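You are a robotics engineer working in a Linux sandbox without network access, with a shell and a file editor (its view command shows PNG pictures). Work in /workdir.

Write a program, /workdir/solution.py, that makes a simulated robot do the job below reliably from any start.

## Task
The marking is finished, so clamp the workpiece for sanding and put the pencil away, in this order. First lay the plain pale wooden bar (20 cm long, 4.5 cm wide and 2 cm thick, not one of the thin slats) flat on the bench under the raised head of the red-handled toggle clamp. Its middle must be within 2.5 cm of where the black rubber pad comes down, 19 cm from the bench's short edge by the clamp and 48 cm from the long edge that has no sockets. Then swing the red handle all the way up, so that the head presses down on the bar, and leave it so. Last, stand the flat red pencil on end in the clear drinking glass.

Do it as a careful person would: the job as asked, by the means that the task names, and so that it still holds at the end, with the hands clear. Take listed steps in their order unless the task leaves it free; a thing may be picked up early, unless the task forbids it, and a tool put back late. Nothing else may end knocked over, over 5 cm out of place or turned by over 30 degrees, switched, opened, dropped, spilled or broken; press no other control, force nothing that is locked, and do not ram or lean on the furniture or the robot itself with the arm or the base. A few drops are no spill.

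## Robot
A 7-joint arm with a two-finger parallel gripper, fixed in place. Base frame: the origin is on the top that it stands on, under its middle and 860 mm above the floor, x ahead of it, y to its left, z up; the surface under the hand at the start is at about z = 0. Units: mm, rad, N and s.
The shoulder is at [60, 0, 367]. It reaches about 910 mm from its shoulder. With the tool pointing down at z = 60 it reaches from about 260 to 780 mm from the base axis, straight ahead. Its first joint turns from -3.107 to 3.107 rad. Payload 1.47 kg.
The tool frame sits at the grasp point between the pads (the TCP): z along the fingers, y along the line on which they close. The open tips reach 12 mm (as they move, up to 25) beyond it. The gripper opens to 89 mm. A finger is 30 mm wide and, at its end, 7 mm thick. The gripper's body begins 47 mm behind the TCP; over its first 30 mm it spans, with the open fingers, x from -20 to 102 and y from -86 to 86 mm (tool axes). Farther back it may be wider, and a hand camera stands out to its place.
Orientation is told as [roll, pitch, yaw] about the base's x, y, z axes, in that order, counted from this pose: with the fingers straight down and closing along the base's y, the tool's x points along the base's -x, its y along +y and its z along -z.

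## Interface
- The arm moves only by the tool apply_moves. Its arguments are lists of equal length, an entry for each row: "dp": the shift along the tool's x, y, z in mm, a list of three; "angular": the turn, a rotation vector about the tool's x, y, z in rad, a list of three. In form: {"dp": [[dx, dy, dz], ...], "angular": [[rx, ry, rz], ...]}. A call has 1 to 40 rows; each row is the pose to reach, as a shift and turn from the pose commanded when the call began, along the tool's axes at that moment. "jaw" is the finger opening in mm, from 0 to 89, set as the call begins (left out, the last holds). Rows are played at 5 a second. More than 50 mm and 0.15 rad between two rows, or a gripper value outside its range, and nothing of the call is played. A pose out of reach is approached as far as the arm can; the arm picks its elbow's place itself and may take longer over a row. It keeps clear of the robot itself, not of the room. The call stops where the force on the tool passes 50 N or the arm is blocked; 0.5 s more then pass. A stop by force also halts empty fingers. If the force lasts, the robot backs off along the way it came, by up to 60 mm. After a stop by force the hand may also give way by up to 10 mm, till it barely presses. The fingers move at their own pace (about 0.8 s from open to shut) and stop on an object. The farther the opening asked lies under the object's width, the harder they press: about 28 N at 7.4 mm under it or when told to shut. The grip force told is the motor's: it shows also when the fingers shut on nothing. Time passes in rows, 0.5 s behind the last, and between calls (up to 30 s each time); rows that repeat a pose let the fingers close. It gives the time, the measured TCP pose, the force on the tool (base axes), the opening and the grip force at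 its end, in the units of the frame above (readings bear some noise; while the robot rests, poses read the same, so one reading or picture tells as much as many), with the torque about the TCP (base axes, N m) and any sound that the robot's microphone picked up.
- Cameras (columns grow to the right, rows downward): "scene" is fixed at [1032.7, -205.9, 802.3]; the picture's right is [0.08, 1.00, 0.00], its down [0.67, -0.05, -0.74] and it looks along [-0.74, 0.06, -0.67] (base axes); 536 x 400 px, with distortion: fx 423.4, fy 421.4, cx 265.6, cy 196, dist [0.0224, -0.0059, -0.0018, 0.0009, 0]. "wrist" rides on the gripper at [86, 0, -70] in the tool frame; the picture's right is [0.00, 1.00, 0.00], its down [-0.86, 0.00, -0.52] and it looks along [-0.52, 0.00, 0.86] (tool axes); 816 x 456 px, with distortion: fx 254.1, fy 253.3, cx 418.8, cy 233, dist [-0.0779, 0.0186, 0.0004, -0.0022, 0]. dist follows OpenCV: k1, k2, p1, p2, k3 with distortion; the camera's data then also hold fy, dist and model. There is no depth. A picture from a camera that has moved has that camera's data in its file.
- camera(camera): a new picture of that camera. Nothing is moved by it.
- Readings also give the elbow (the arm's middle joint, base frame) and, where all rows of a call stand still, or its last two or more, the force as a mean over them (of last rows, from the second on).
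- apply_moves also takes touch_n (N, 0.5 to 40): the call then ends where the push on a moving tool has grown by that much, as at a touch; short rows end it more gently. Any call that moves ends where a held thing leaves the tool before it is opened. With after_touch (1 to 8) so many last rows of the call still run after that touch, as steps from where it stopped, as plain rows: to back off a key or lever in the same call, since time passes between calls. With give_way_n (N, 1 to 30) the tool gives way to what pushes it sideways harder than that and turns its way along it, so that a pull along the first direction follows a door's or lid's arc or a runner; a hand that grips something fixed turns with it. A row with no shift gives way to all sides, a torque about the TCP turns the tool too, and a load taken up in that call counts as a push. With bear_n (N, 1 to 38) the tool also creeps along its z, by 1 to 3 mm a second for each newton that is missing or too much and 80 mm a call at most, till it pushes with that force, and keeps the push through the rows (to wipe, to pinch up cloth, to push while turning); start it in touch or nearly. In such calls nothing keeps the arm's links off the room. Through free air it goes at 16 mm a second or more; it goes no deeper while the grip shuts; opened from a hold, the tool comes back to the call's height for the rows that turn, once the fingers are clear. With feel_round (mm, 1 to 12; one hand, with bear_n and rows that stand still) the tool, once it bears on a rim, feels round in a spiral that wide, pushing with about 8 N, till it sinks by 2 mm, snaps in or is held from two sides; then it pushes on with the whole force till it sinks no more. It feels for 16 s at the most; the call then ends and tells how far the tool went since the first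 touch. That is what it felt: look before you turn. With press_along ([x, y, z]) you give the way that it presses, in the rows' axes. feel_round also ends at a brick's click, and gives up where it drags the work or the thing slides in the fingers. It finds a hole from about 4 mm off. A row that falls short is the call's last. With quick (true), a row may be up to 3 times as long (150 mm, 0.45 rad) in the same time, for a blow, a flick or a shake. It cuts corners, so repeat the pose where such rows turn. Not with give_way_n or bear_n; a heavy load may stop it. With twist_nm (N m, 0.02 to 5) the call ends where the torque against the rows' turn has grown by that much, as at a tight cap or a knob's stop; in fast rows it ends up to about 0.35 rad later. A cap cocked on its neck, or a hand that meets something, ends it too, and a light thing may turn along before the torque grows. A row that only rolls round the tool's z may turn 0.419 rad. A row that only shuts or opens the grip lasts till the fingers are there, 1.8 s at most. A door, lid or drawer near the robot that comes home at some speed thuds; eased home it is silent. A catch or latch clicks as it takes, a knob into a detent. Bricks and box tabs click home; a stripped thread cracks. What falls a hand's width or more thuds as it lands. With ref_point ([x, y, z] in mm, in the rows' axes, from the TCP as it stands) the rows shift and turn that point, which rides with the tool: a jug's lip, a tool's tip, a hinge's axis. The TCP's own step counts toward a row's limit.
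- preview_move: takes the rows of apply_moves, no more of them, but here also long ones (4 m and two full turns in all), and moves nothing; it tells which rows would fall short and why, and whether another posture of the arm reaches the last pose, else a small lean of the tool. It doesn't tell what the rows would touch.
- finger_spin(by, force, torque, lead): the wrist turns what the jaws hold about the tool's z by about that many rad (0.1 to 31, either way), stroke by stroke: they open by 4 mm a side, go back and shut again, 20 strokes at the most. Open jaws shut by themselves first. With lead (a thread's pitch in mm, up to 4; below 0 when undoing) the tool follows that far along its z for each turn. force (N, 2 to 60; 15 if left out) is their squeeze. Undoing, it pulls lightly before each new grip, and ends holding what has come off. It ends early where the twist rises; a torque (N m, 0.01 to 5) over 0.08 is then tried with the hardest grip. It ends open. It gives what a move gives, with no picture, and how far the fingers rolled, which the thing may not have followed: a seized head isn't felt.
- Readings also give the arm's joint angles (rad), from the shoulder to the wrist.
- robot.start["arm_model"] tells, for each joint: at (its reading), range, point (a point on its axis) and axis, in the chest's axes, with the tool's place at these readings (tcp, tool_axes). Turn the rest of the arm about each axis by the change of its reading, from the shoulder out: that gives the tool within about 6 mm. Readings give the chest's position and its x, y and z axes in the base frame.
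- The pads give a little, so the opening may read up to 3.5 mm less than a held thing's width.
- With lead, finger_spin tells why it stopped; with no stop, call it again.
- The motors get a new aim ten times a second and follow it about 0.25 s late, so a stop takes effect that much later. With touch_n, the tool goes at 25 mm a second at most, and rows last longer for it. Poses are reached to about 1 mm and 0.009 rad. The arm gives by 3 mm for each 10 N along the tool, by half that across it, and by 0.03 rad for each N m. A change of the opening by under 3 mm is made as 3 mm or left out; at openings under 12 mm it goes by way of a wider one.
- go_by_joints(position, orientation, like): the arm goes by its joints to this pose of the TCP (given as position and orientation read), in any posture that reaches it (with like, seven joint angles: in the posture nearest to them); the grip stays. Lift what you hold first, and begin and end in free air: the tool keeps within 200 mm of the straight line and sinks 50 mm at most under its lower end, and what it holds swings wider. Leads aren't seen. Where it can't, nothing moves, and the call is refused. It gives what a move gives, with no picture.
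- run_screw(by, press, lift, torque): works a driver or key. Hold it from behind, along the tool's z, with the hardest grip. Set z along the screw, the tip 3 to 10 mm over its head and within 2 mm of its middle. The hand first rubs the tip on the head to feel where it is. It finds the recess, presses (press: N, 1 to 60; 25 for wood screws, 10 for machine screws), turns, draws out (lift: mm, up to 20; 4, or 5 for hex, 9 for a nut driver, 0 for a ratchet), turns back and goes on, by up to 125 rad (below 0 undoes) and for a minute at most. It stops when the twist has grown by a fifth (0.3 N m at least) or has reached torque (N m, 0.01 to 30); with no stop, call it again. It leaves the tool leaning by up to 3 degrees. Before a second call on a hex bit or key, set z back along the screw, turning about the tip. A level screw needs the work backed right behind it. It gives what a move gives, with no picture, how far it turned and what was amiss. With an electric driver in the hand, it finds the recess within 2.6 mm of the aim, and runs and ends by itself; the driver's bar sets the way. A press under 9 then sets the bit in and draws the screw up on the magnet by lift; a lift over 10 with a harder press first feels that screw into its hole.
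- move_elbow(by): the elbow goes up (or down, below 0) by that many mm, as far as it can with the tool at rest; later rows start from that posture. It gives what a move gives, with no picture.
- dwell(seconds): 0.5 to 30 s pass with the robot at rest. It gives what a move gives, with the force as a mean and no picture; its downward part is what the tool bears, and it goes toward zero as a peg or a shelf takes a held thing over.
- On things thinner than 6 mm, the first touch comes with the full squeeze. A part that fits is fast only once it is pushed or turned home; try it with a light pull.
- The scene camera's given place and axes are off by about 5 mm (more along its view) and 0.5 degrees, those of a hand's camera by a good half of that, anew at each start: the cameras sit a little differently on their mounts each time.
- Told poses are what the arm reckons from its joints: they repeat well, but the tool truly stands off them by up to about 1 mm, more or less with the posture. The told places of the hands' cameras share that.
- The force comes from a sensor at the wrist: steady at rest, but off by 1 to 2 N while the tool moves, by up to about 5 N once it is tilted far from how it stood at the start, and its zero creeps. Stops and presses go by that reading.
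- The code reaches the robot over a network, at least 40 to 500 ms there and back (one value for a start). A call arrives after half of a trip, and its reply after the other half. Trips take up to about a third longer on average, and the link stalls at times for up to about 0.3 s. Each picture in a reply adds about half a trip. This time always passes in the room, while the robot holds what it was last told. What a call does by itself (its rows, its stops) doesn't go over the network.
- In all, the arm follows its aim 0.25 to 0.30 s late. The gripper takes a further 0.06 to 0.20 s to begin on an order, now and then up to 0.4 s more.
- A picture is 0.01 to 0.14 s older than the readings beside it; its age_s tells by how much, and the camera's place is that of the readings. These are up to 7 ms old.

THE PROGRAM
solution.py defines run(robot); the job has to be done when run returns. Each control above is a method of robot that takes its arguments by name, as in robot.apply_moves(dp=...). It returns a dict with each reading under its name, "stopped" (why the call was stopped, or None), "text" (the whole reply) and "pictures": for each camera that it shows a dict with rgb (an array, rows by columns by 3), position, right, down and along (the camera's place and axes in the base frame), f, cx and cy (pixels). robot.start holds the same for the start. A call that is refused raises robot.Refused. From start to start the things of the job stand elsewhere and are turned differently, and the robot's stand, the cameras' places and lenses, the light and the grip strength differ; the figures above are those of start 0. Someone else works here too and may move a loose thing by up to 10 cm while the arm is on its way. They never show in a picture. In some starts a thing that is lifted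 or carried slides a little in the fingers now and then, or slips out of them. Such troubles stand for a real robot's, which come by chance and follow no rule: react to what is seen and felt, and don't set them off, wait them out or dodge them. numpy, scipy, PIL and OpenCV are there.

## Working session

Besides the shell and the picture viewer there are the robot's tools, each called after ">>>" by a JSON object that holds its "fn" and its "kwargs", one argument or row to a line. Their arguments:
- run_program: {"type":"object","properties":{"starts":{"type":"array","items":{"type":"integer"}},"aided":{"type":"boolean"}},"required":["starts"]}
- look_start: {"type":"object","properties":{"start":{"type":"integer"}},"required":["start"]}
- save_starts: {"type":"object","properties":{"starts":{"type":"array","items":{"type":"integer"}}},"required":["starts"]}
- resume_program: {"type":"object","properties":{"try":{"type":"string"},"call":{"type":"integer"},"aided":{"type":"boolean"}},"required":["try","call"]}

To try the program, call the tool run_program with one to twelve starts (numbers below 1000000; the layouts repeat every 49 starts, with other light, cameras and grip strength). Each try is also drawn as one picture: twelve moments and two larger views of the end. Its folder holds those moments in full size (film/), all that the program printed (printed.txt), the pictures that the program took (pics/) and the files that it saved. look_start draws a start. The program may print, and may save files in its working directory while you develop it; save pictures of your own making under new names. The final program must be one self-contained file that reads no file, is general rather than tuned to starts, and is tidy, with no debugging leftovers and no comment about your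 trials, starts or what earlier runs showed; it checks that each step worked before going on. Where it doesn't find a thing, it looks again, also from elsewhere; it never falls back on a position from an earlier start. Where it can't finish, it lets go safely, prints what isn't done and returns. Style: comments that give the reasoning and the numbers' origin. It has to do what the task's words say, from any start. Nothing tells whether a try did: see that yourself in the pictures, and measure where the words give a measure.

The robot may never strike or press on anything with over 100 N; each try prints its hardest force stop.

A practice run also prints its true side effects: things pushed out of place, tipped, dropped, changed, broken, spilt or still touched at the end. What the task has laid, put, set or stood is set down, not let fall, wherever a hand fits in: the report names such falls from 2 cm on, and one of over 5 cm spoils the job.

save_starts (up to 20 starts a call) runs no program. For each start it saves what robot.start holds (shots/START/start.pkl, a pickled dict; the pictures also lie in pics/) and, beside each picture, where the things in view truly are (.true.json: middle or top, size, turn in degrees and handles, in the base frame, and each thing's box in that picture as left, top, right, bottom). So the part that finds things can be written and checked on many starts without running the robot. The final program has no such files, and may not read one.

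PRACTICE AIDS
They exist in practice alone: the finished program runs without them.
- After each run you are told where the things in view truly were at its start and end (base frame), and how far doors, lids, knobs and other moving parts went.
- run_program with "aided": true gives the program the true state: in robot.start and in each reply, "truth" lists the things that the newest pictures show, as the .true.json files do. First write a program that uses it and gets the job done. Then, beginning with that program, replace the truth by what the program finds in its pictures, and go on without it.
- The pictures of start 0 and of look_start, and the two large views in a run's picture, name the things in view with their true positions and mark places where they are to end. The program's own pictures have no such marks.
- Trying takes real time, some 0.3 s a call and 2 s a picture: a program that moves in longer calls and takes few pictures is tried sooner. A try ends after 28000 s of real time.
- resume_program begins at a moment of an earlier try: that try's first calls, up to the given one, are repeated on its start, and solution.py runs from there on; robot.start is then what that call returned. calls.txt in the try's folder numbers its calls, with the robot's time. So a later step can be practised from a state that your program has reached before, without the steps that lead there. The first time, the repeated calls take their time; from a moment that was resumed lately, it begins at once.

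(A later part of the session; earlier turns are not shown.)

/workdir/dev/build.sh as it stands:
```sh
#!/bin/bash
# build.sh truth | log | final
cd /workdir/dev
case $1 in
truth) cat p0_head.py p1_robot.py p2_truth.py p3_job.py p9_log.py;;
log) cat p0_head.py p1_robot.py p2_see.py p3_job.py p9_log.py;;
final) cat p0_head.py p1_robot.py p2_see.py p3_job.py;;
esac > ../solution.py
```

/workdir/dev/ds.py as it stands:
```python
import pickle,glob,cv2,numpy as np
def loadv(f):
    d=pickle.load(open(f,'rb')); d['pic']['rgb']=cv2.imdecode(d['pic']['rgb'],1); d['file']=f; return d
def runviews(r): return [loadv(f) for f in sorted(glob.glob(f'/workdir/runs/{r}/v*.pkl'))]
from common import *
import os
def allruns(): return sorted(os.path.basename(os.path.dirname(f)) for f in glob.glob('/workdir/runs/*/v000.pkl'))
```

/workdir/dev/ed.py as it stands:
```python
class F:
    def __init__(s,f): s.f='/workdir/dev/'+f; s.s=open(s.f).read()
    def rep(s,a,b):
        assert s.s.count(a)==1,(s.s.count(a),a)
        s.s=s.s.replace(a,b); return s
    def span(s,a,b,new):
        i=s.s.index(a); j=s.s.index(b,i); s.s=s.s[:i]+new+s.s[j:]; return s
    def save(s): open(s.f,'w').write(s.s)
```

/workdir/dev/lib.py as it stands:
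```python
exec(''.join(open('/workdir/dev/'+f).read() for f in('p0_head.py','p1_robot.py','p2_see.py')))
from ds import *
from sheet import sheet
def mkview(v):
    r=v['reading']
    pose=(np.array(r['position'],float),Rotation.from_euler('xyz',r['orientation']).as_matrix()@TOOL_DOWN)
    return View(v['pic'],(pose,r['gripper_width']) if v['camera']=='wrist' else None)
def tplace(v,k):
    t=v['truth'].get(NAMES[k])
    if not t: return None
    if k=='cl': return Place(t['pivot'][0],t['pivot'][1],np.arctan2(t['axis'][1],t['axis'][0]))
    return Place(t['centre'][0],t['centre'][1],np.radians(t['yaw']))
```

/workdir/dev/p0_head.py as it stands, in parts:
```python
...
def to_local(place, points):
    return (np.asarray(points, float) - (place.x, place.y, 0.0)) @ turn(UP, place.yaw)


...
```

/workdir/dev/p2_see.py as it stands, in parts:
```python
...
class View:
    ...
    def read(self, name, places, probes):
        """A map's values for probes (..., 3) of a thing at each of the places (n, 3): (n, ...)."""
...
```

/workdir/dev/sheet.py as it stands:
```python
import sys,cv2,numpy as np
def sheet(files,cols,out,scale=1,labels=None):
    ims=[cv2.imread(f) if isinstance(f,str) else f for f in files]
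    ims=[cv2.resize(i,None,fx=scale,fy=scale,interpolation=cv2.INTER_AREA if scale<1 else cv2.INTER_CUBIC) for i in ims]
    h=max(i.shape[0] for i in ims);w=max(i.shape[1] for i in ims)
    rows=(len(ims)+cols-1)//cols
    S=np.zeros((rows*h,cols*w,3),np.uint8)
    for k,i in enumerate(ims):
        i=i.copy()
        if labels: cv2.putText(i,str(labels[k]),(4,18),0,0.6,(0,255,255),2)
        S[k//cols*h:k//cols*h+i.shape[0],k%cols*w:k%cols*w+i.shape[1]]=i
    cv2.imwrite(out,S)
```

>>> {"fn": "run_program", "kwargs": {
  "starts": [2,10,11,12,13,16],
  "aided": true
}}

```text
start 2: the program ran to its end; ended at 287 s after 202 calls; force stops 0; side effects: none; picture: runs/014_start2/film.png
truly, at the start (base frame, mm): burnt-ended scribe strip middle [313.0, -370.0, 10.0], turned 180.0 degrees; fitter's bench top top [0.0, -260.0, 0.0], turned 180.0 degrees; toggle clamp lever middle [760.0, -403.0, 80.0], turned to -0.0 degrees (shut 0.0, open 55.0); carpenter pencil middle [630.0, 25.0, 4.0], turned -138.0 degrees; tumbler middle [238.0, -104.0, 46.0], turned -57.0 degrees; glue gun switch middle [204.0, -531.0, 211.0], slid to 0.0 (shut 0.0, open 12.0); countertop template strip middle [330.0, -269.0, 3.0], turned 180.0 degrees; hot glue gun middle [191.0, -512.0, 130.0], turned -160.0 degrees; screwdriver bit middle [184.0, -170.0, 19.0], turned to 0.0 degrees (shut 0.0, open 360.0)
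truly, at the end (base frame, mm): burnt-ended scribe strip middle [761.0, -306.0, 9.0], turned 0.0 degrees; fitter's bench top top [0.0, -260.0, 0.0], turned 180.0 degrees; toggle clamp lever middle [760.0, -363.0, 83.0], turned to 54.1 degrees (shut 0.0, open 55.0); carpenter pencil middle [240.0, -73.0, 84.0], turned 84.0 degrees; tumbler middle [238.0, -104.0, 46.0], turned -57.0 degrees; screwdriver bit middle [184.0, -170.0, 19.0], turned to 0.0 degrees (shut 0.0, open 360.0); screwdriver direction switch middle [117.0, -182.0, 42.0], slid to 8.0 (shut 0.0, open 16.0); countertop template strip middle [330.0, -269.0, 3.0], turned 180.0 degrees; push-start screwdriver middle [78.0, -193.0, 19.0], turned 7.0 degrees; left cleat screw middle [110.0, -309.0, 46.0], slid to 0.0 (shut 0.0, open 17.0)
truly, parts that move: toggle clamp lever turns from 0 (shut) to 55 (open) degrees: -0 at the start, -0 to 54.2 on the way, 54.1 at the end; glue gun switch slides from 0 (shut) to 12 (open) mm: 0 at the start, 0 to 0 on the way, 0 at the end; screwdriver bit turns from 0 (shut) to 360 (open) degrees: 0 at the start, 0 to 0 on the way, 0 at the end; left cleat screw slides from 0 (shut) to 17 (open) mm: 0 at the start, 0 to 0 on the way, 0 at the end; screwdriver direction switch slides from 0 (shut) to 16 (open) mm: 8 at the start, 8 to 8 on the way, 8 at the end; outlet reset button slides from 0 (shut) to 3 (open) mm: -0 at the start, -0 to -0 on the way, -0 at the end; outlet test button slides from 0 (shut) to 3 (open) mm: -0 at the start, -0 to -0 on the way, -0 at the end; middle cleat screw slides from 0 (shut) to 17 (open) mm: 0 at the start, 0 to 0 on the way, 0 at the end
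lay_bar: stopped in row 6: the held thing left the tool; the commanded pose is now the measured one
lay_bar: stopped in row 3: the held thing left the tool; the commanded pose is now the measured one
  #128 take_pencil/measure_glass/look_down_on/begin/travel go_by_joints REFUSED it found no way there; nothing moved
take_pencil: the pencil isn't where it was
The job is done.
cpu 29

start 10: the program ran to its end; ended at 242 s after 134 calls; force stops 0; side effects: none; picture: runs/014_start10/film.png
truly, at the start (base frame, mm): burnt-ended scribe strip middle [348.0, -10.0, 10.0], turned -45.0 degrees; fitter's bench top top [750.0, -382.0, 0.0], turned -45.0 degrees; toggle clamp lever middle [313.0, 256.0, 80.0], turned to -0.0 degrees (shut 0.0, open 55.0); carpenter pencil middle [245.0, -245.0, 4.0], turned 153.0 degrees; tumbler middle [532.0, -420.0, 46.0], turned -8.0 degrees; countertop template strip middle [576.0, -88.0, 3.0], turned -45.0 degrees; glue gun switch middle [797.0, -45.0, 211.0], slid to 0.0 (shut 0.0, open 12.0); hot glue gun trigger middle [781.0, -94.0, 146.0], turned to -0.0 degrees (shut 0.0, open 18.0); hot glue gun middle [793.0, -68.0, 130.0], turned -25.0 degrees; charger cord middle [646.0, 125.0, 12.0]; outlet test button middle [716.0, 142.0, 68.0], slid to -0.0 (shut 0.0, open 3.0); outlet reset button middle [736.0, 122.0, 68.0], slid to -0.0 (shut 0.0, open 3.0); charger plug middle [710.0, 116.0, 38.0], turned -45.0 degrees; battery charger middle [544.0, 234.0, 24.0], turned -45.0 degrees; screwdriver bit middle [556.0, -315.0, 19.0], turned to 0.0 degrees (shut 0.0, open 360.0); left cleat screw middle [706.0, -269.0, 46.0], slid to 0.0 (shut 0.0, open 17.0)
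truly, at the end (base frame, mm): burnt-ended scribe strip middle [241.0, 184.0, 9.0], turned -45.0 degrees; fitter's bench top top [750.0, -382.0, 0.0], turned -45.0 degrees; toggle clamp lever middle [285.0, 228.0, 83.0], turned to 54.1 degrees (shut 0.0, open 55.0); carpenter pencil middle [517.0, -447.0, 84.0], turned 59.0 degrees; tumbler middle [532.0, -420.0, 46.0], turned -8.0 degrees; screwdriver direction switch middle [612.0, -354.0, 42.0], slid to 8.0 (shut 0.0, open 16.0); screwdriver bit middle [556.0, -315.0, 19.0], turned to 0.0 degrees (shut 0.0, open 360.0); push-start screwdriver middle [647.0, -374.0, 19.0], turned 142.0 degrees; screwdriver cell middle [733.0, -430.0, 19.0], turned 147.0 degrees; left cleat screw middle [706.0, -269.0, 46.0], slid to 0.0 (shut 0.0, open 17.0); island cleat middle [781.0, -350.0, 19.0], turned -47.0 degrees; spare sanding plate middle [782.0, -541.0, 2.0], turned -38.0 degrees
truly, parts that move: toggle clamp lever turns from 0 (shut) to 55 (open) degrees: -0 at the start, -0 to 54.2 on the way, 54.1 at the end; glue gun switch slides from 0 (shut) to 12 (open) mm: 0 at the start, 0 to 0 on the way, 0 at the end; hot glue gun trigger turns from 0 (shut) to 18 (open) degrees: -0 at the start, -0 to -0 on the way, -0 at the end; outlet test button slides from 0 (shut) to 3 (open) mm: -0 at the start, -0 to -0 on the way, -0 at the end; outlet reset button slides from 0 (shut) to 3 (open) mm: -0 at the start, -0 to -0 on the way, -0 at the end; screwdriver bit turns from 0 (shut) to 360 (open) degrees: 0 at the start, 0 to 0 on the way, 0 at the end; left cleat screw slides from 0 (shut) to 17 (open) mm: 0 at the start, 0 to 0 on the way, 0 at the end; screwdriver direction switch slides from 0 (shut) to 16 (open)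 mm: 8 at the start, 8 to 8 on the way, 8 at the end
lay_bar: the bar isn't where it was
The job is done.
cpu 23

start 11: the program ran to its end; ended at 188 s after 115 calls; force stops 0; side effects: none; picture: runs/014_start11/film.png
truly, at the start (base frame, mm): burnt-ended scribe strip middle [375.0, -92.0, 10.0], turned 180.0 degrees; toggle clamp lever middle [560.0, -403.0, 80.0], turned to -0.0 degrees (shut 0.0, open 55.0); carpenter pencil middle [667.0, -51.0, 4.0], turned -114.0 degrees; tumbler middle [452.0, 50.0, 46.0], turned -104.0 degrees; countertop template strip middle [301.0, -155.0, 3.0], turned 180.0 degrees
truly, at the end (base frame, mm): burnt-ended scribe strip middle [557.0, -299.0, 9.0], turned 180.0 degrees; toggle clamp lever middle [560.0, -363.0, 83.0], turned to 54.1 degrees (shut 0.0, open 55.0); carpenter pencil middle [472.0, 27.0, 84.0], turned -49.0 degrees; tumbler middle [452.0, 50.0, 46.0], turned -104.0 degrees; countertop template strip middle [301.0, -155.0, 3.0], turned 180.0 degrees
truly, parts that move: toggle clamp lever turns from 0 (shut) to 55 (open) degrees: -0 at the start, -0 to 54.1 on the way, 54.1 at the end; outlet test button slides from 0 (shut) to 3 (open) mm: -0 at the start, -0 to -0 on the way, -0 at the end; hot glue gun trigger turns from 0 (shut) to 18 (open) degrees: -0 at the start, -0 to -0 on the way, -0 at the end; glue gun switch slides from 0 (shut) to 12 (open) mm: 0 at the start, 0 to 0 on the way, 0 at the end; outlet reset button slides from 0 (shut) to 3 (open) mm: -0 at the start, -0 to -0 on the way, -0 at the end
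The job is done.
cpu 19

start 12: the program ran to its end; ended at 237 s after 120 calls; force stops 0; side effects: none; picture: runs/014_start12/film.png
truly, at the start (base frame, mm): burnt-ended scribe strip middle [441.0, -214.0, 10.0], turned -45.0 degrees; fitter's bench top top [750.0, -382.0, 0.0], turned -45.0 degrees; toggle clamp lever middle [313.0, 256.0, 80.0], turned to -0.0 degrees (shut 0.0, open 55.0); carpenter pencil middle [366.0, -234.0, 4.0], turned 128.0 degrees; tumbler middle [265.0, -329.0, 46.0], turned 133.0 degrees; battery charger middle [544.0, 233.0, 24.0], turned -45.0 degrees
truly, at the end (base frame, mm): burnt-ended scribe strip middle [242.0, 184.0, 9.0], turned -46.0 degrees; toggle clamp lever middle [285.0, 228.0, 83.0], turned to 54.1 degrees (shut 0.0, open 55.0); carpenter pencil middle [256.0, -358.0, 84.0], turned 70.0 degrees; tumbler middle [265.0, -329.0, 46.0], turned 133.0 degrees
truly, parts that move: toggle clamp lever turns from 0 (shut) to 55 (open) degrees: -0 at the start, -0 to 54.2 on the way, 54.1 at the end; outlet test button slides from 0 (shut) to 3 (open) mm: -0 at the start, -0 to -0 on the way, -0 at the end; hot glue gun trigger turns from 0 (shut) to 18 (open) degrees: -0 at the start, -0 to -0 on the way, -0 at the end; outlet reset button slides from 0 (shut) to 3 (open) mm: -0 at the start, -0 to -0 on the way, -0 at the end; screwdriver bit turns from 0 (shut) to 360 (open) degrees: 0 at the start, 0 to 0 on the way, 0 at the end; screwdriver direction switch slides from 0 (shut) to 16 (open) mm: 8 at the start, 8 to 8 on the way, 8 at the end; left cleat screw slides from 0 (shut) to 17 (open) mm: 0 at the start, 0 to 0 on the way, 0 at the end; middle cleat screw slides from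 0 (shut) to 17 (open) mm: 0 at the start, 0 to 0 on the way, 0 at the end
The job is done.
cpu 19

start 13: the program ran to its end; ended at 313 s after 178 calls; force stops 0; side effects: none; picture: runs/014_start13/film.png
truly, at the start (base frame, mm): burnt-ended scribe strip middle [310.0, -377.0, 10.0], turned 135.0 degrees; fitter's bench top top [-255.0, -113.0, 0.0], turned 135.0 degrees; toggle clamp lever middle [182.0, -751.0, 80.0], turned to -0.0 degrees (shut 0.0, open 55.0); carpenter pencil middle [505.0, -342.0, 4.0], turned -132.0 degrees; tumbler middle [351.0, -150.0, 46.0], turned -110.0 degrees; hot glue gun trigger middle [-286.0, -401.0, 146.0], turned to -0.0 degrees (shut 0.0, open 18.0); countertop template strip middle [135.0, -354.0, 3.0], turned 135.0 degrees; hot glue gun middle [-298.0, -427.0, 130.0], turned 155.0 degrees; charger cord middle [-151.0, -619.0, 12.0]; outlet reset button middle [-241.0, -617.0, 68.0], slid to -0.0 (shut 0.0, open 3.0); charger plug middle [-215.0, -611.0, 38.0], turned 135.0 degrees; screwdriver bit middle [-61.0, -180.0, 19.0], turned to 0.0 degrees (shut 0.0, open 360.0); battery charger middle [-50.0, -728.0, 24.0], turned 135.0 degrees; battery pack middle [-297.0, -424.0, 25.0], turned 155.0 degrees
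truly, at the end (base frame, mm): burnt-ended scribe strip middle [252.0, -679.0, 9.0], turned 135.0 degrees; toggle clamp lever middle [210.0, -723.0, 83.0], turned to 54.1 degrees (shut 0.0, open 55.0); carpenter pencil middle [351.0, -181.0, 84.0], turned -92.0 degrees; tumbler middle [351.0, -150.0, 46.0], turned -110.0 degrees
truly, parts that move: toggle clamp lever turns from 0 (shut) to 55 (open) degrees: -0 at the start, -0 to 54.1 on the way, 54.1 at the end; hot glue gun trigger turns from 0 (shut) to 18 (open) degrees: -0 at the start, -0 to -0 on the way, -0 at the end; outlet reset button slides from 0 (shut) to 3 (open) mm: -0 at the start, -0 to -0 on the way, -0 at the end; screwdriver bit turns from 0 (shut) to 360 (open) degrees: 0 at the start, 0 to 0 on the way, 0 at the end; outlet test button slides from 0 (shut) to 3 (open) mm: -0 at the start, -0 to -0 on the way, -0 at the end; screwdriver direction switch slides from 0 (shut) to 16 (open) mm: 8 at the start, 8 to 8 on the way, 8 at the end
lay_bar: the bar isn't where it was
lay_bar: stopped in row 6: the held thing left the tool; the commanded pose is now the measured one
lay_bar: stopped in row 8: the held thing left the tool; the commanded pose is now the measured one
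The job is done.
cpu 29

start 16: the program ran to its end; ended at 528 s after 374 calls; force stops 0; side effects: pencil on the floor; pencil was dropped, not set down; picture: runs/014_start16/film.png
truly, at the start (base frame, mm): burnt-ended scribe strip middle [580.0, -159.0, 10.0], turned 180.0 degrees; toggle clamp lever middle [660.0, -403.0, 80.0], turned to -0.0 degrees (shut 0.0, open 55.0); carpenter pencil middle [254.0, 57.0, 4.0], turned 8.0 degrees; tumbler middle [351.0, -68.0, 46.0], turned -68.0 degrees; countertop template strip middle [230.0, -244.0, 3.0], turned 180.0 degrees
truly, at the end (base frame, mm): burnt-ended scribe strip middle [660.0, -302.0, 9.0], turned -180.0 degrees; toggle clamp lever middle [660.0, -363.0, 83.0], turned to 54.0 degrees (shut 0.0, open 55.0); carpenter pencil middle [323.0, 351.0, -856.0], turned -128.0 degrees; tumbler middle [351.0, -68.0, 46.0], turned -68.0 degrees
truly, parts that move: toggle clamp lever turns from 0 (shut) to 55 (open) degrees: -0 at the start, -0 to 54 on the way, 54 at the end; screwdriver bit turns from 0 (shut) to 360 (open) degrees: 0 at the start, 0 to 0 on the way, 0 at the end; glue gun switch slides from 0 (shut) to 12 (open) mm: 0 at the start, 0 to 0 on the way, 0 at the end; hot glue gun trigger turns from 0 (shut) to 18 (open) degrees: -0 at the start, -0 to -0 on the way, -0 at the end; outlet reset button slides from 0 (shut) to 3 (open) mm: -0 at the start, -0 to -0 on the way, -0 at the end; outlet test button slides from 0 (shut) to 3 (open) mm: -0 at the start, -0 to -0 on the way, -0 at the end; glue gun pack release button slides from 0 (shut) to 3 (open) mm: -0 at the start, -0 to -0 on the way, -0 at the end; screwdriver direction switch slides from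 0 (shut) to 16 (open) mm: 8 at the start, 8 to 8 on the way, 8 at the end
take_pencil: the pencil isn't where it was
take_pencil: stopped in row 4: the held thing left the tool; the commanded pose is now the measured one
stand_pencil: the held thing left the tool; the commanded pose is now the measured one
take_pencil: the pencil isn't seen
take_pencil: the pencil isn't seen
take_pencil: the pencil isn't seen
take_pencil: the pencil isn't seen
take_pencil: the pencil isn't seen
Giving up: take_pencil didn't succeed
Not done: standing the pencil in the glass
cpu 55
```

```bash
cd /workdir
ls runs/014_start16 | head -8; grep -n "take_pencil\|stand_pencil\|recover" runs/014_start16/log.txt | grep -v PIC | sed 's/look_down_on/ldo/;s/begin\/travel//' | cut -c1-215 | sed -n 14,62p
```

```text
calls.txt
end.pkl
film
film.png
log.txt
pics
printed.txt
solution.py
71:take_pencil: the pencil isn't where it was
72:  #76 recover/back_off apply t=120.9 p=[301.6, 63.9, 184.2] F=[0.0, 0.0, -0.5] w=34.4 q=[1.7, 0.5, -1.5, 2.4, 0.5, 1.4, 2.8]  
73:  #77 take_pencil/measure_glass/locate/see_close/ldo/ go_by t=122.7 p=[300.1, 35.5, 156.9] F=[-0.1, -0.2, -0.3] w=34.4 q=[1.1, 0.3, -1.0, 2.4, 0.2, 1.3, 2.8]  
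74:  #78 take_pencil/measure_glass/locate/see_close/ldo/ go_by t=124.2 p=[343.0, 15.8, 175.2] F=[-0.3, 0.0, -0.2] w=34.4 q=[0.5, 0.1, -0.5, 2.4, 0.0, 1.2, 2.7]  
75:  #79 take_pencil/measure_glass/locate/see_close/ldo/ go_by t=125.6 p=[406.8, -35.6, 240.9] F=[0.0, -0.2, -0.1] w=34.4 q=[-0.0, -0.1, -0.0, 2.4, -0.2, 1.1, 2.7]  
77:  #81 take_pencil/measure_glass/ldo/ go_by t=128.8 p=[375.6, -59.3, 241.1] F=[0.1, 0.0, -0.3] w=34.4 q=[-0.2, -0.2, -0.0, 2.5, -0.0, 1.1, 1.0]  
78:  #82 take_pencil/measure_glass/ldo/ go_by t=131.5 p=[347.7, -76.9, 241.4] F=[0.2, 0.3, -0.4] w=34.4 q=[-0.3, -0.3, 0.0, 2.6, 0.1, 1.0, -0.6]  
79:  #83 take_pencil/measure_glass/ldo/ go_by t=134.1 p=[324.2, -91.0, 240.3] F=[0.2, 0.2, -0.3] w=34.4 q=[-0.5, -0.4, 0.0, 2.7, 0.3, 1.0, -2.2]  
81:  #85 take_pencil/locate/see_close/ldo/ go_by t=136.2 p=[271.5, -15.9, 239.5] F=[-0.1, 0.1, -0.5] w=34.4 q=[0.1, -0.6, -0.3, 2.8, -0.1, 1.2, -2.7]  
83:  #87 take_pencil/pick/ go_by t=139.1 p=[228.0, -84.9, 192.0] F=[0.0, -0.1, -0.2] w=34.4 q=[-0.3, -0.2, 0.2, 2.8, -0.3, 1.2, -2.6]  
84:  #88 take_pencil/pick/ go_by t=140.6 p=[197.7, -78.7, 143.0] F=[-0.5, -0.2, -0.1] w=34.4 q=[-0.8, 0.1, 0.8, 2.7, -0.5, 1.2, -2.6]  
85:  #89 take_pencil/pick/ go_by t=141.8 p=[201.7, -31.9, 121.5] F=[-0.4, -0.4, -0.4] w=34.4 q=[-1.1, 0.4, 1.1, 2.7, -0.6, 1.3, -2.6]  
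86:  #90 take_pencil/pick/ go_by t=143.1 p=[252.7, 14.4, 138.9] F=[-0.2, 0.0, -0.2] w=34.4 q=[-1.5, 0.7, 1.5, 2.6, -0.7, 1.3, -2.6]  
87:  #92 take_pencil/pick/set_jaw apply t=144.0 p=[252.3, 14.3, 138.7] F=[-0.2, -0.2, -0.4] w=34.4 q=[-1.5, 0.7, 1.5, 2.6, -0.7, 1.3, -2.6]  
88:  #93 take_pencil/pick apply t=144.8 p=[253.1, 15.1, 138.6] F=[0.0, -0.3, -0.3] w=34.4 q=[-1.5, 0.7, 1.5, 2.6, -0.7, 1.3, -2.6]  
90:  #95 take_pencil/pick apply t=146.7 p=[252.7, 14.5, 73.1] F=[0.0, -0.1, -0.4] w=34.4 q=[-1.3, 0.8, 1.2, 2.6, -0.9, 1.2, -2.5]  
92:  #97 take_pencil/pick apply t=148.0 p=[252.1, 15.4, 57.1] F=[-0.5, -0.2, -0.2] w=34.4 q=[-1.2, 0.8, 1.1, 2.6, -0.9, 1.1, -2.5]  
93:  #98 take_pencil/pick/feel_down apply t=151.8 p=[253.1, 15.5, 28.8] F=[0.4, 0.0, 0.3] w=34.4 q=[-1.1, 0.9, 1.0, 2.6, -1.0, 1.1, -2.4]  stopped in row 16: the force on the tool changed by as much as was ask
94:  #99 take_pencil/pick apply t=152.6 p=[253.0, 15.4, 30.0] F=[0.0, 0.0, -0.4] w=34.4 q=[-1.1, 0.9, 1.0, 2.6, -1.0, 1.1, -2.4]  
95:  #100 take_pencil/pick/set_jaw apply t=153.9 p=[253.0, 15.4, 30.0] F=[0.2, 0.0, -0.2] w=14.0 q=[-1.1, 0.9, 1.0, 2.6, -1.0, 1.1, -2.4]  
97:  #102 take_pencil apply t=155.7 p=[252.6, 16.0, 50.3] F=[-0.2, 0.1, -0.6] w=14.0 q=[-1.2, 0.8, 1.1, 2.6, -0.9, 1.1, -2.5]  
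99:  #104 take_pencil apply t=157.2 p=[252.4, 15.1, 97.5] F=[0.1, -0.2, -0.4] w=0.0 q=[-1.3, 0.7, 1.3, 2.6, -0.8, 1.2, -2.5]  stopped in row 4: the held thing left the tool; the commanded pose is 
100:take_pencil: stopped in row 4: the held thing left the tool; the commanded pose is now the measured one
101:  #105 recover/set_jaw apply t=158.6 p=[252.3, 15.1, 97.3] F=[0.1, -0.3, -0.5] w=34.0 q=[-1.3, 0.7, 1.3, 2.6, -0.8, 1.2, -2.5]  
102:  #107 recover/back_off apply t=161.0 p=[251.7, 14.9, 207.6] F=[0.2, -0.1, -0.7] w=34.0 q=[-1.7, 0.8, 1.8, 2.6, -0.6, 1.5, -2.6]  
103:  #108 take_pencil/measure_glass/locate/see_close/ldo/ go_by t=162.8 p=[191.4, 6.2, 161.8] F=[0.0, 0.1, -0.8] w=34.0 q=[-1.5, 0.3, 1.3, 2.7, -0.2, 1.3, -2.4]  
104:  #109 take_pencil/measure_glass/locate/see_close/ldo/ go_by t=164.2 p=[226.1, -47.1, 156.5] F=[-0.3, 0.1, -0.2] w=34.0 q=[-1.2, -0.1, 0.8, 2.7, 0.2, 1.2, -2.2]  
105:  #110 take_pencil/measure_glass/locate/see_close/ldo/ go_by t=165.6 p=[317.9, -124.5, 240.2] F=[-0.3, 0.5, 0.0] w=34.0 q=[-0.9, -0.5, 0.3, 2.8, 0.5, 1.0, -2.0]  
107:  #112 take_pencil/measure_glass/ldo/ go_by t=168.5 p=[348.2, -96.1, 243.7] F=[-0.2, 0.5, -0.2] w=34.0 q=[-0.6, -0.4, 0.2, 2.7, 0.3, 1.0, -0.6]  
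108:  #113 take_pencil/measure_glass/ldo/ go_by t=170.9 p=[383.5, -69.6, 242.5] F=[-0.3, 0.5, -0.2] w=34.0 q=[-0.3, -0.3, 0.1, 2.5, -0.0, 1.0, 0.8]  
109:  #114 take_pencil/measure_glass/ldo/ go_by t=173.4 p=[427.8, -37.0, 240.3] F=[-0.3, -0.2, -0.4] w=34.0 q=[-0.0, -0.1, 0.0, 2.4, -0.3, 1.0, 2.3]  
111:  #116 take_pencil/locate/see_close/ldo/ go_by t=175.4 p=[239.5, 64.8, 240.2] F=[-0.1, -0.1, 0.1] w=34.0 q=[0.4, -0.8, 0.1, 2.9, -0.1, 1.2, 2.6]  
113:  #118 take_pencil/pick/ go_by t=178.3 p=[181.4, 109.8, 174.9] F=[-0.2, 0.2, -0.1] w=34.0 q=[0.9, -0.2, -0.6, 2.8, 0.2, 1.2, 2.6]  
114:  #119 take_pencil/pick/ go_by t=179.8 p=[215.4, 52.7, 123.0] F=[-0.3, 0.0, -0.5] w=34.0 q=[1.4, 0.3, -1.2, 2.7, 0.4, 1.2, 2.6]  
115:  #120 take_pencil/pick/ go_by t=181.0 p=[259.9, 12.6, 138.9] F=[0.1, 0.0, -0.2] w=34.0 q=[1.7, 0.6, -1.5, 2.6, 0.6, 1.2, 2.6]  
116:  #122 take_pencil/pick/set_jaw apply t=181.9 p=[259.6, 12.8, 138.7] F=[0.0, 0.0, -0.3] w=34.0 q=[1.7, 0.6, -1.5, 2.6, 0.6, 1.2, 2.6]  
117:  #123 take_pencil/pick apply t=182.7 p=[259.6, 12.8, 138.7] F=[-0.1, -0.1, -0.4] w=34.0 q=[1.7, 0.6, -1.5, 2.6, 0.6, 1.2, 2.6]  
119:  #125 take_pencil/pick apply t=184.7 p=[258.7, 13.4, 73.8] F=[-0.1, 0.0, 0.0] w=34.0 q=[1.4, 0.7, -1.1, 2.6, 0.7, 1.1, 2.5]  
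121:  #127 take_pencil/pick apply t=186.0 p=[258.5, 14.2, 55.5] F=[-0.6, -0.4, -0.6] w=34.0 q=[1.3, 0.8, -1.0, 2.6, 0.8, 1.0, 2.5]  
122:  #128 take_pencil/pick/feel_down apply t=189.7 p=[259.2, 15.2, 28.9] F=[-0.1, -0.1, 0.2] w=34.0 q=[1.3, 0.8, -0.9, 2.6, 0.9, 1.0, 2.4]  stopped in row 15: the force on the tool changed by as much as was ask
123:  #129 take_pencil/pick apply t=190.6 p=[258.8, 14.7, 30.3] F=[-0.1, -0.1, -0.2] w=34.0 q=[1.3, 0.8, -0.9, 2.6, 0.9, 1.0, 2.4]  
124:  #130 take_pencil/pick/set_jaw apply t=192.0 p=[258.9, 14.7, 30.3] F=[-0.2, -0.4, -0.2] w=14.0 q=[1.3, 0.8, -0.9, 2.6, 0.9, 1.0, 2.4]  
126:  #132 take_pencil apply t=193.8 p=[259.2, 14.7, 50.1] F=[-0.2, -0.2, -0.7] w=14.0 q=[1.3, 0.8, -1.0, 2.6, 0.8, 1.0, 2.5]  
128:  #134 take_pencil apply t=195.9 p=[258.9, 14.4, 140.8] F=[-0.2, -0.3, -0.2] w=14.0 q=[1.7, 0.6, -1.5, 2.6, 0.5, 1.2, 2.6]  
129:  #135 stand_pencil/face_glass/ go_by t=198.2 p=[245.7, 70.2, 158.6] F=[-0.2, 0.0, -0.4] w=14.4 q=[1.0, 0.3, -1.1, 2.6, 0.6, 1.4, 1.9]  
130:  #136 stand_pencil/face_glass/ go_by t=199.8 p=[289.7, 84.4, 230.2] F=[0.1, 0.9, -0.6] w=0.0 q=[0.7, -0.0, -1.0, 2.6, 0.6, 1.5, 1.4] like [0.3, -0.0, -0.7, 2.5, 0.7, 1.6, 1.2] the held thing left the tool; the 
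131:stand_pencil: the held thing left the tool; the commanded pose is now the measured one
132:  #137 recover/set_jaw apply t=201.0 p=[289.5, 84.6, 230.0] F=[0.2, 0.4, -0.7] w=34.0 q=[0.7, -0.0, -1.0, 2.6, 0.6, 1.5, 1.5]  
133:  #138 take_pencil/measure_glass/locate/see_close/ldo/ go_by t=204.0 p=[317.0, 4.2, 225.8] F=[0.3, 0.3, -0.6] w=34.0 q=[0.1, -0.3, -0.5, 2.7, 0.5, 1.2, -0.2]  
```

```bash
cd /workdir/dev; cat > t_slips.py <<'E'
import glob,re,os
for f in sorted(glob.glob('/workdir/runs/*/log.txt')):
    L=open(f).read().split('\n'); out=[]; t0=None
    for i,l in enumerate(L):
        m=re.search(r'#(\d+) (\S+) (\w+) t=([\d.]+) p=\[(.*?)\].* w=([\d.]+)',l)
        if not m: continue
        t=float(m[4]); w=float(m[6]); p=[float(x) for x in m[5].split(',')]
        if 'pick/set_jaw' in m[2] and (abs(w-14)<3 or abs(w-44)<3) and 'feel_down' in ''.join(L[i-3:i]): t0=t;p0=p;what='pen' if w<20 else 'bar'; path=0; pl=p
        elif t0:
            path+=sum((a-b)**2 for a,b in zip(p,pl))**.5; pl=p
            if 'left the tool' in l or (w<5): out.append(f'{what} SLIP dt={t-t0:.1f} dz={p[2]-p0[2]:.0f} path={path:.0f}'); t0=None
            elif 'set_jaw' in m[2]: out.append(f'{what} ok {t-t0:.0f}s'); t0=None
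    print(os.path.basename(os.path.dirname(f))[1:],' | '.join(out))
E
python3 t_slips.py; OMP_NUM_THREADS=1 python3 - <<'E'
from lib import *
V=runviews('014_start16')
idx=[i for i,v in enumerate(V) if v['stack'] in('take_pencil/look',) or 'take_pencil/pick' in v['stack']]
for i in idx: print(i,V[i]['stack'],V[i]['truth'][NAMES['pen']],V[i]['reading']['position'])
cl=tplace(V[7],'cl'); print(to_local(cl,[289,84,0]),to_local(cl,[259,15,0]), V[idx[-1]]['reading']['orientation'])
sheet([V[i]['pic']['rgb'][...,::-1] for i in idx[-2:]],2,'a.png',0.8,idx[-2:])
E
```

```text
06_start0 bar ok 15s | pen ok 24s
06_start2 bar SLIP dt=9.7 dz=19 path=189 | bar ok 15s | pen ok 22s
07_start1 bar ok 16s
07_start14 bar ok 13s | bar SLIP dt=4.4 dz=20 path=77 | bar ok 14s | pen ok 22s
07_start15 bar SLIP dt=3.4 dz=20 path=48 | bar ok 14s | pen ok 30s
07_start22 bar ok 14s | pen ok 27s
07_start25 bar ok 13s | pen ok 26s
07_start8 bar ok 23s | pen SLIP dt=3.6 dz=111 path=111 | pen ok 27s
08_start1 bar ok 15s | pen ok 24s
08_start18 bar SLIP dt=8.5 dz=19 path=122
08_start19 bar ok 21s | pen ok 27s
08_start24 bar ok 13s | pen ok 22s
08_start28 bar SLIP dt=4.8 dz=20 path=69 | bar ok 12s | pen ok 25s
08_start3 bar ok 31s | pen ok 26s
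08_start32 bar SLIP dt=12.1 dz=20 path=280 | bar ok 11s | pen ok 23s
08_start4 bar ok 24s | pen ok 23s
08_start6 bar SLIP dt=3.3 dz=19 path=49 | bar ok 18s | pen ok 23s
08_start7 bar ok 14s | pen ok 24s
11_start18 bar ok 8s | bar ok 7s | bar SLIP dt=2.1 dz=19 path=19 | bar ok 7s | bar ok 7s | bar ok 7s | bar ok 15s | pen ok 27s
12_start18 bar SLIP dt=5.0 dz=19 path=83 | bar ok 10s | pen ok 28s
13_start0 bar ok 15s | pen ok 48s
13_start2 bar ok 19s | bar ok 12s
13_start5 bar ok 16s | pen ok 52s
13_start9 bar ok 20s | pen ok 50s
14_start10 bar ok 19s | pen ok 53s
14_start11 bar ok 19s | pen ok 50s
14_start12 bar ok 26s | pen ok 57s
14_start13 bar SLIP dt=6.6 dz=19 path=110 | bar SLIP dt=7.4 dz=19 path=141 | bar ok 20s | pen ok 53s
14_start16 bar ok 14s | pen SLIP dt=3.3 dz=68 path=68 | pen SLIP dt=7.8 dz=200 path=256
14_start2 bar SLIP dt=3.7 dz=19 path=61 | bar SLIP dt=2.7 dz=19 path=35 | bar ok 20s | pen ok 49s
17 take_pencil/pick/look {'name': 'carpenter pencil', 'centre': [254.0, 57.0, 4.0], 'size': [145.0, 14.0, 7.0], 'yaw': 8.0, 'tilt': 0, 'foot_top_z': [0.0, 7.0]} [301.5, 63.1, 137.4]
18 take_pencil/pick/look {'name': 'carpenter pencil', 'centre': [218.0, 15.0, 4.0], 'size': [145.0, 14.0, 7.0], 'yaw': 8.0, 'tilt': 0, 'foot_top_z': [0.0, 7.0]} [301.6, 63.9, 74.2]
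22 take_pencil/pick/look {'name': 'carpenter pencil', 'centre': [214.0, 9.0, 4.0], 'size': [145.0, 14.0, 7.0], 'yaw': 8.0, 'tilt': 0, 'foot_top_z': [0.0, 7.0]} [253.1, 15.1, 138.6]
23 take_pencil/pick/look {'name': 'carpenter pencil', 'centre': [214.0, 9.0, 4.0], 'size': [145.0, 14.0, 7.0], 'yaw': 8.0, 'tilt': 0, 'foot_top_z': [0.0, 7.0]} [252.7, 14.5, 73.1]
24 take_pencil/pick/look {'name': 'carpenter pencil', 'centre': [214.0, 10.0, 4.0], 'size': [145.0, 14.0, 7.0], 'yaw': 8.0, 'tilt': 0, 'foot_top_z': [0.0, 7.0]} [253.0, 15.4, 30.0]
25 take_pencil/look {'name': 'carpenter pencil', 'centre': [214.0, 10.0, 23.0], 'size': [145.0, 14.0, 7.0], 'yaw': 8.0, 'tilt': 0, 'foot_top_z': [20.0, 27.0]} [252.6, 16.0, 50.3]
29 take_pencil/pick/look {'name': 'carpenter pencil', 'centre': [221.0, 7.0, 4.0], 'size': [145.0, 14.0, 7.0], 'yaw': 10.0, 'tilt': 0, 'foot_top_z': [0.0, 7.0]} [259.6, 12.8, 138.7]
30 take_pencil/pick/look {'name': 'carpenter pencil', 'centre': [221.0, 7.0, 4.0], 'size': [145.0, 14.0, 7.0], 'yaw': 10.0, 'tilt': 0, 'foot_top_z': [0.0, 7.0]} [258.7, 13.4, 73.8]
31 take_pencil/pick/look {'name': 'carpenter pencil', 'centre': [221.0, 8.0, 4.0], 'size': [145.0, 14.0, 7.0], 'yaw': 11.0, 'tilt': 0, 'foot_top_z': [0.0, 7.0]} [258.9, 14.7, 30.3]
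32 take_pencil/look {'name': 'carpenter pencil', 'centre': [221.0, 8.0, 24.0], 'size': [145.0, 14.0, 7.0], 'yaw': 11.0, 'tilt': 0, 'foot_top_z': [20.0, 27.0]} [259.2, 14.7, 50.1]
[ 371. -464.    0.] [ 401. -395.    0.] [0.002, 0.611, 0.185]
```

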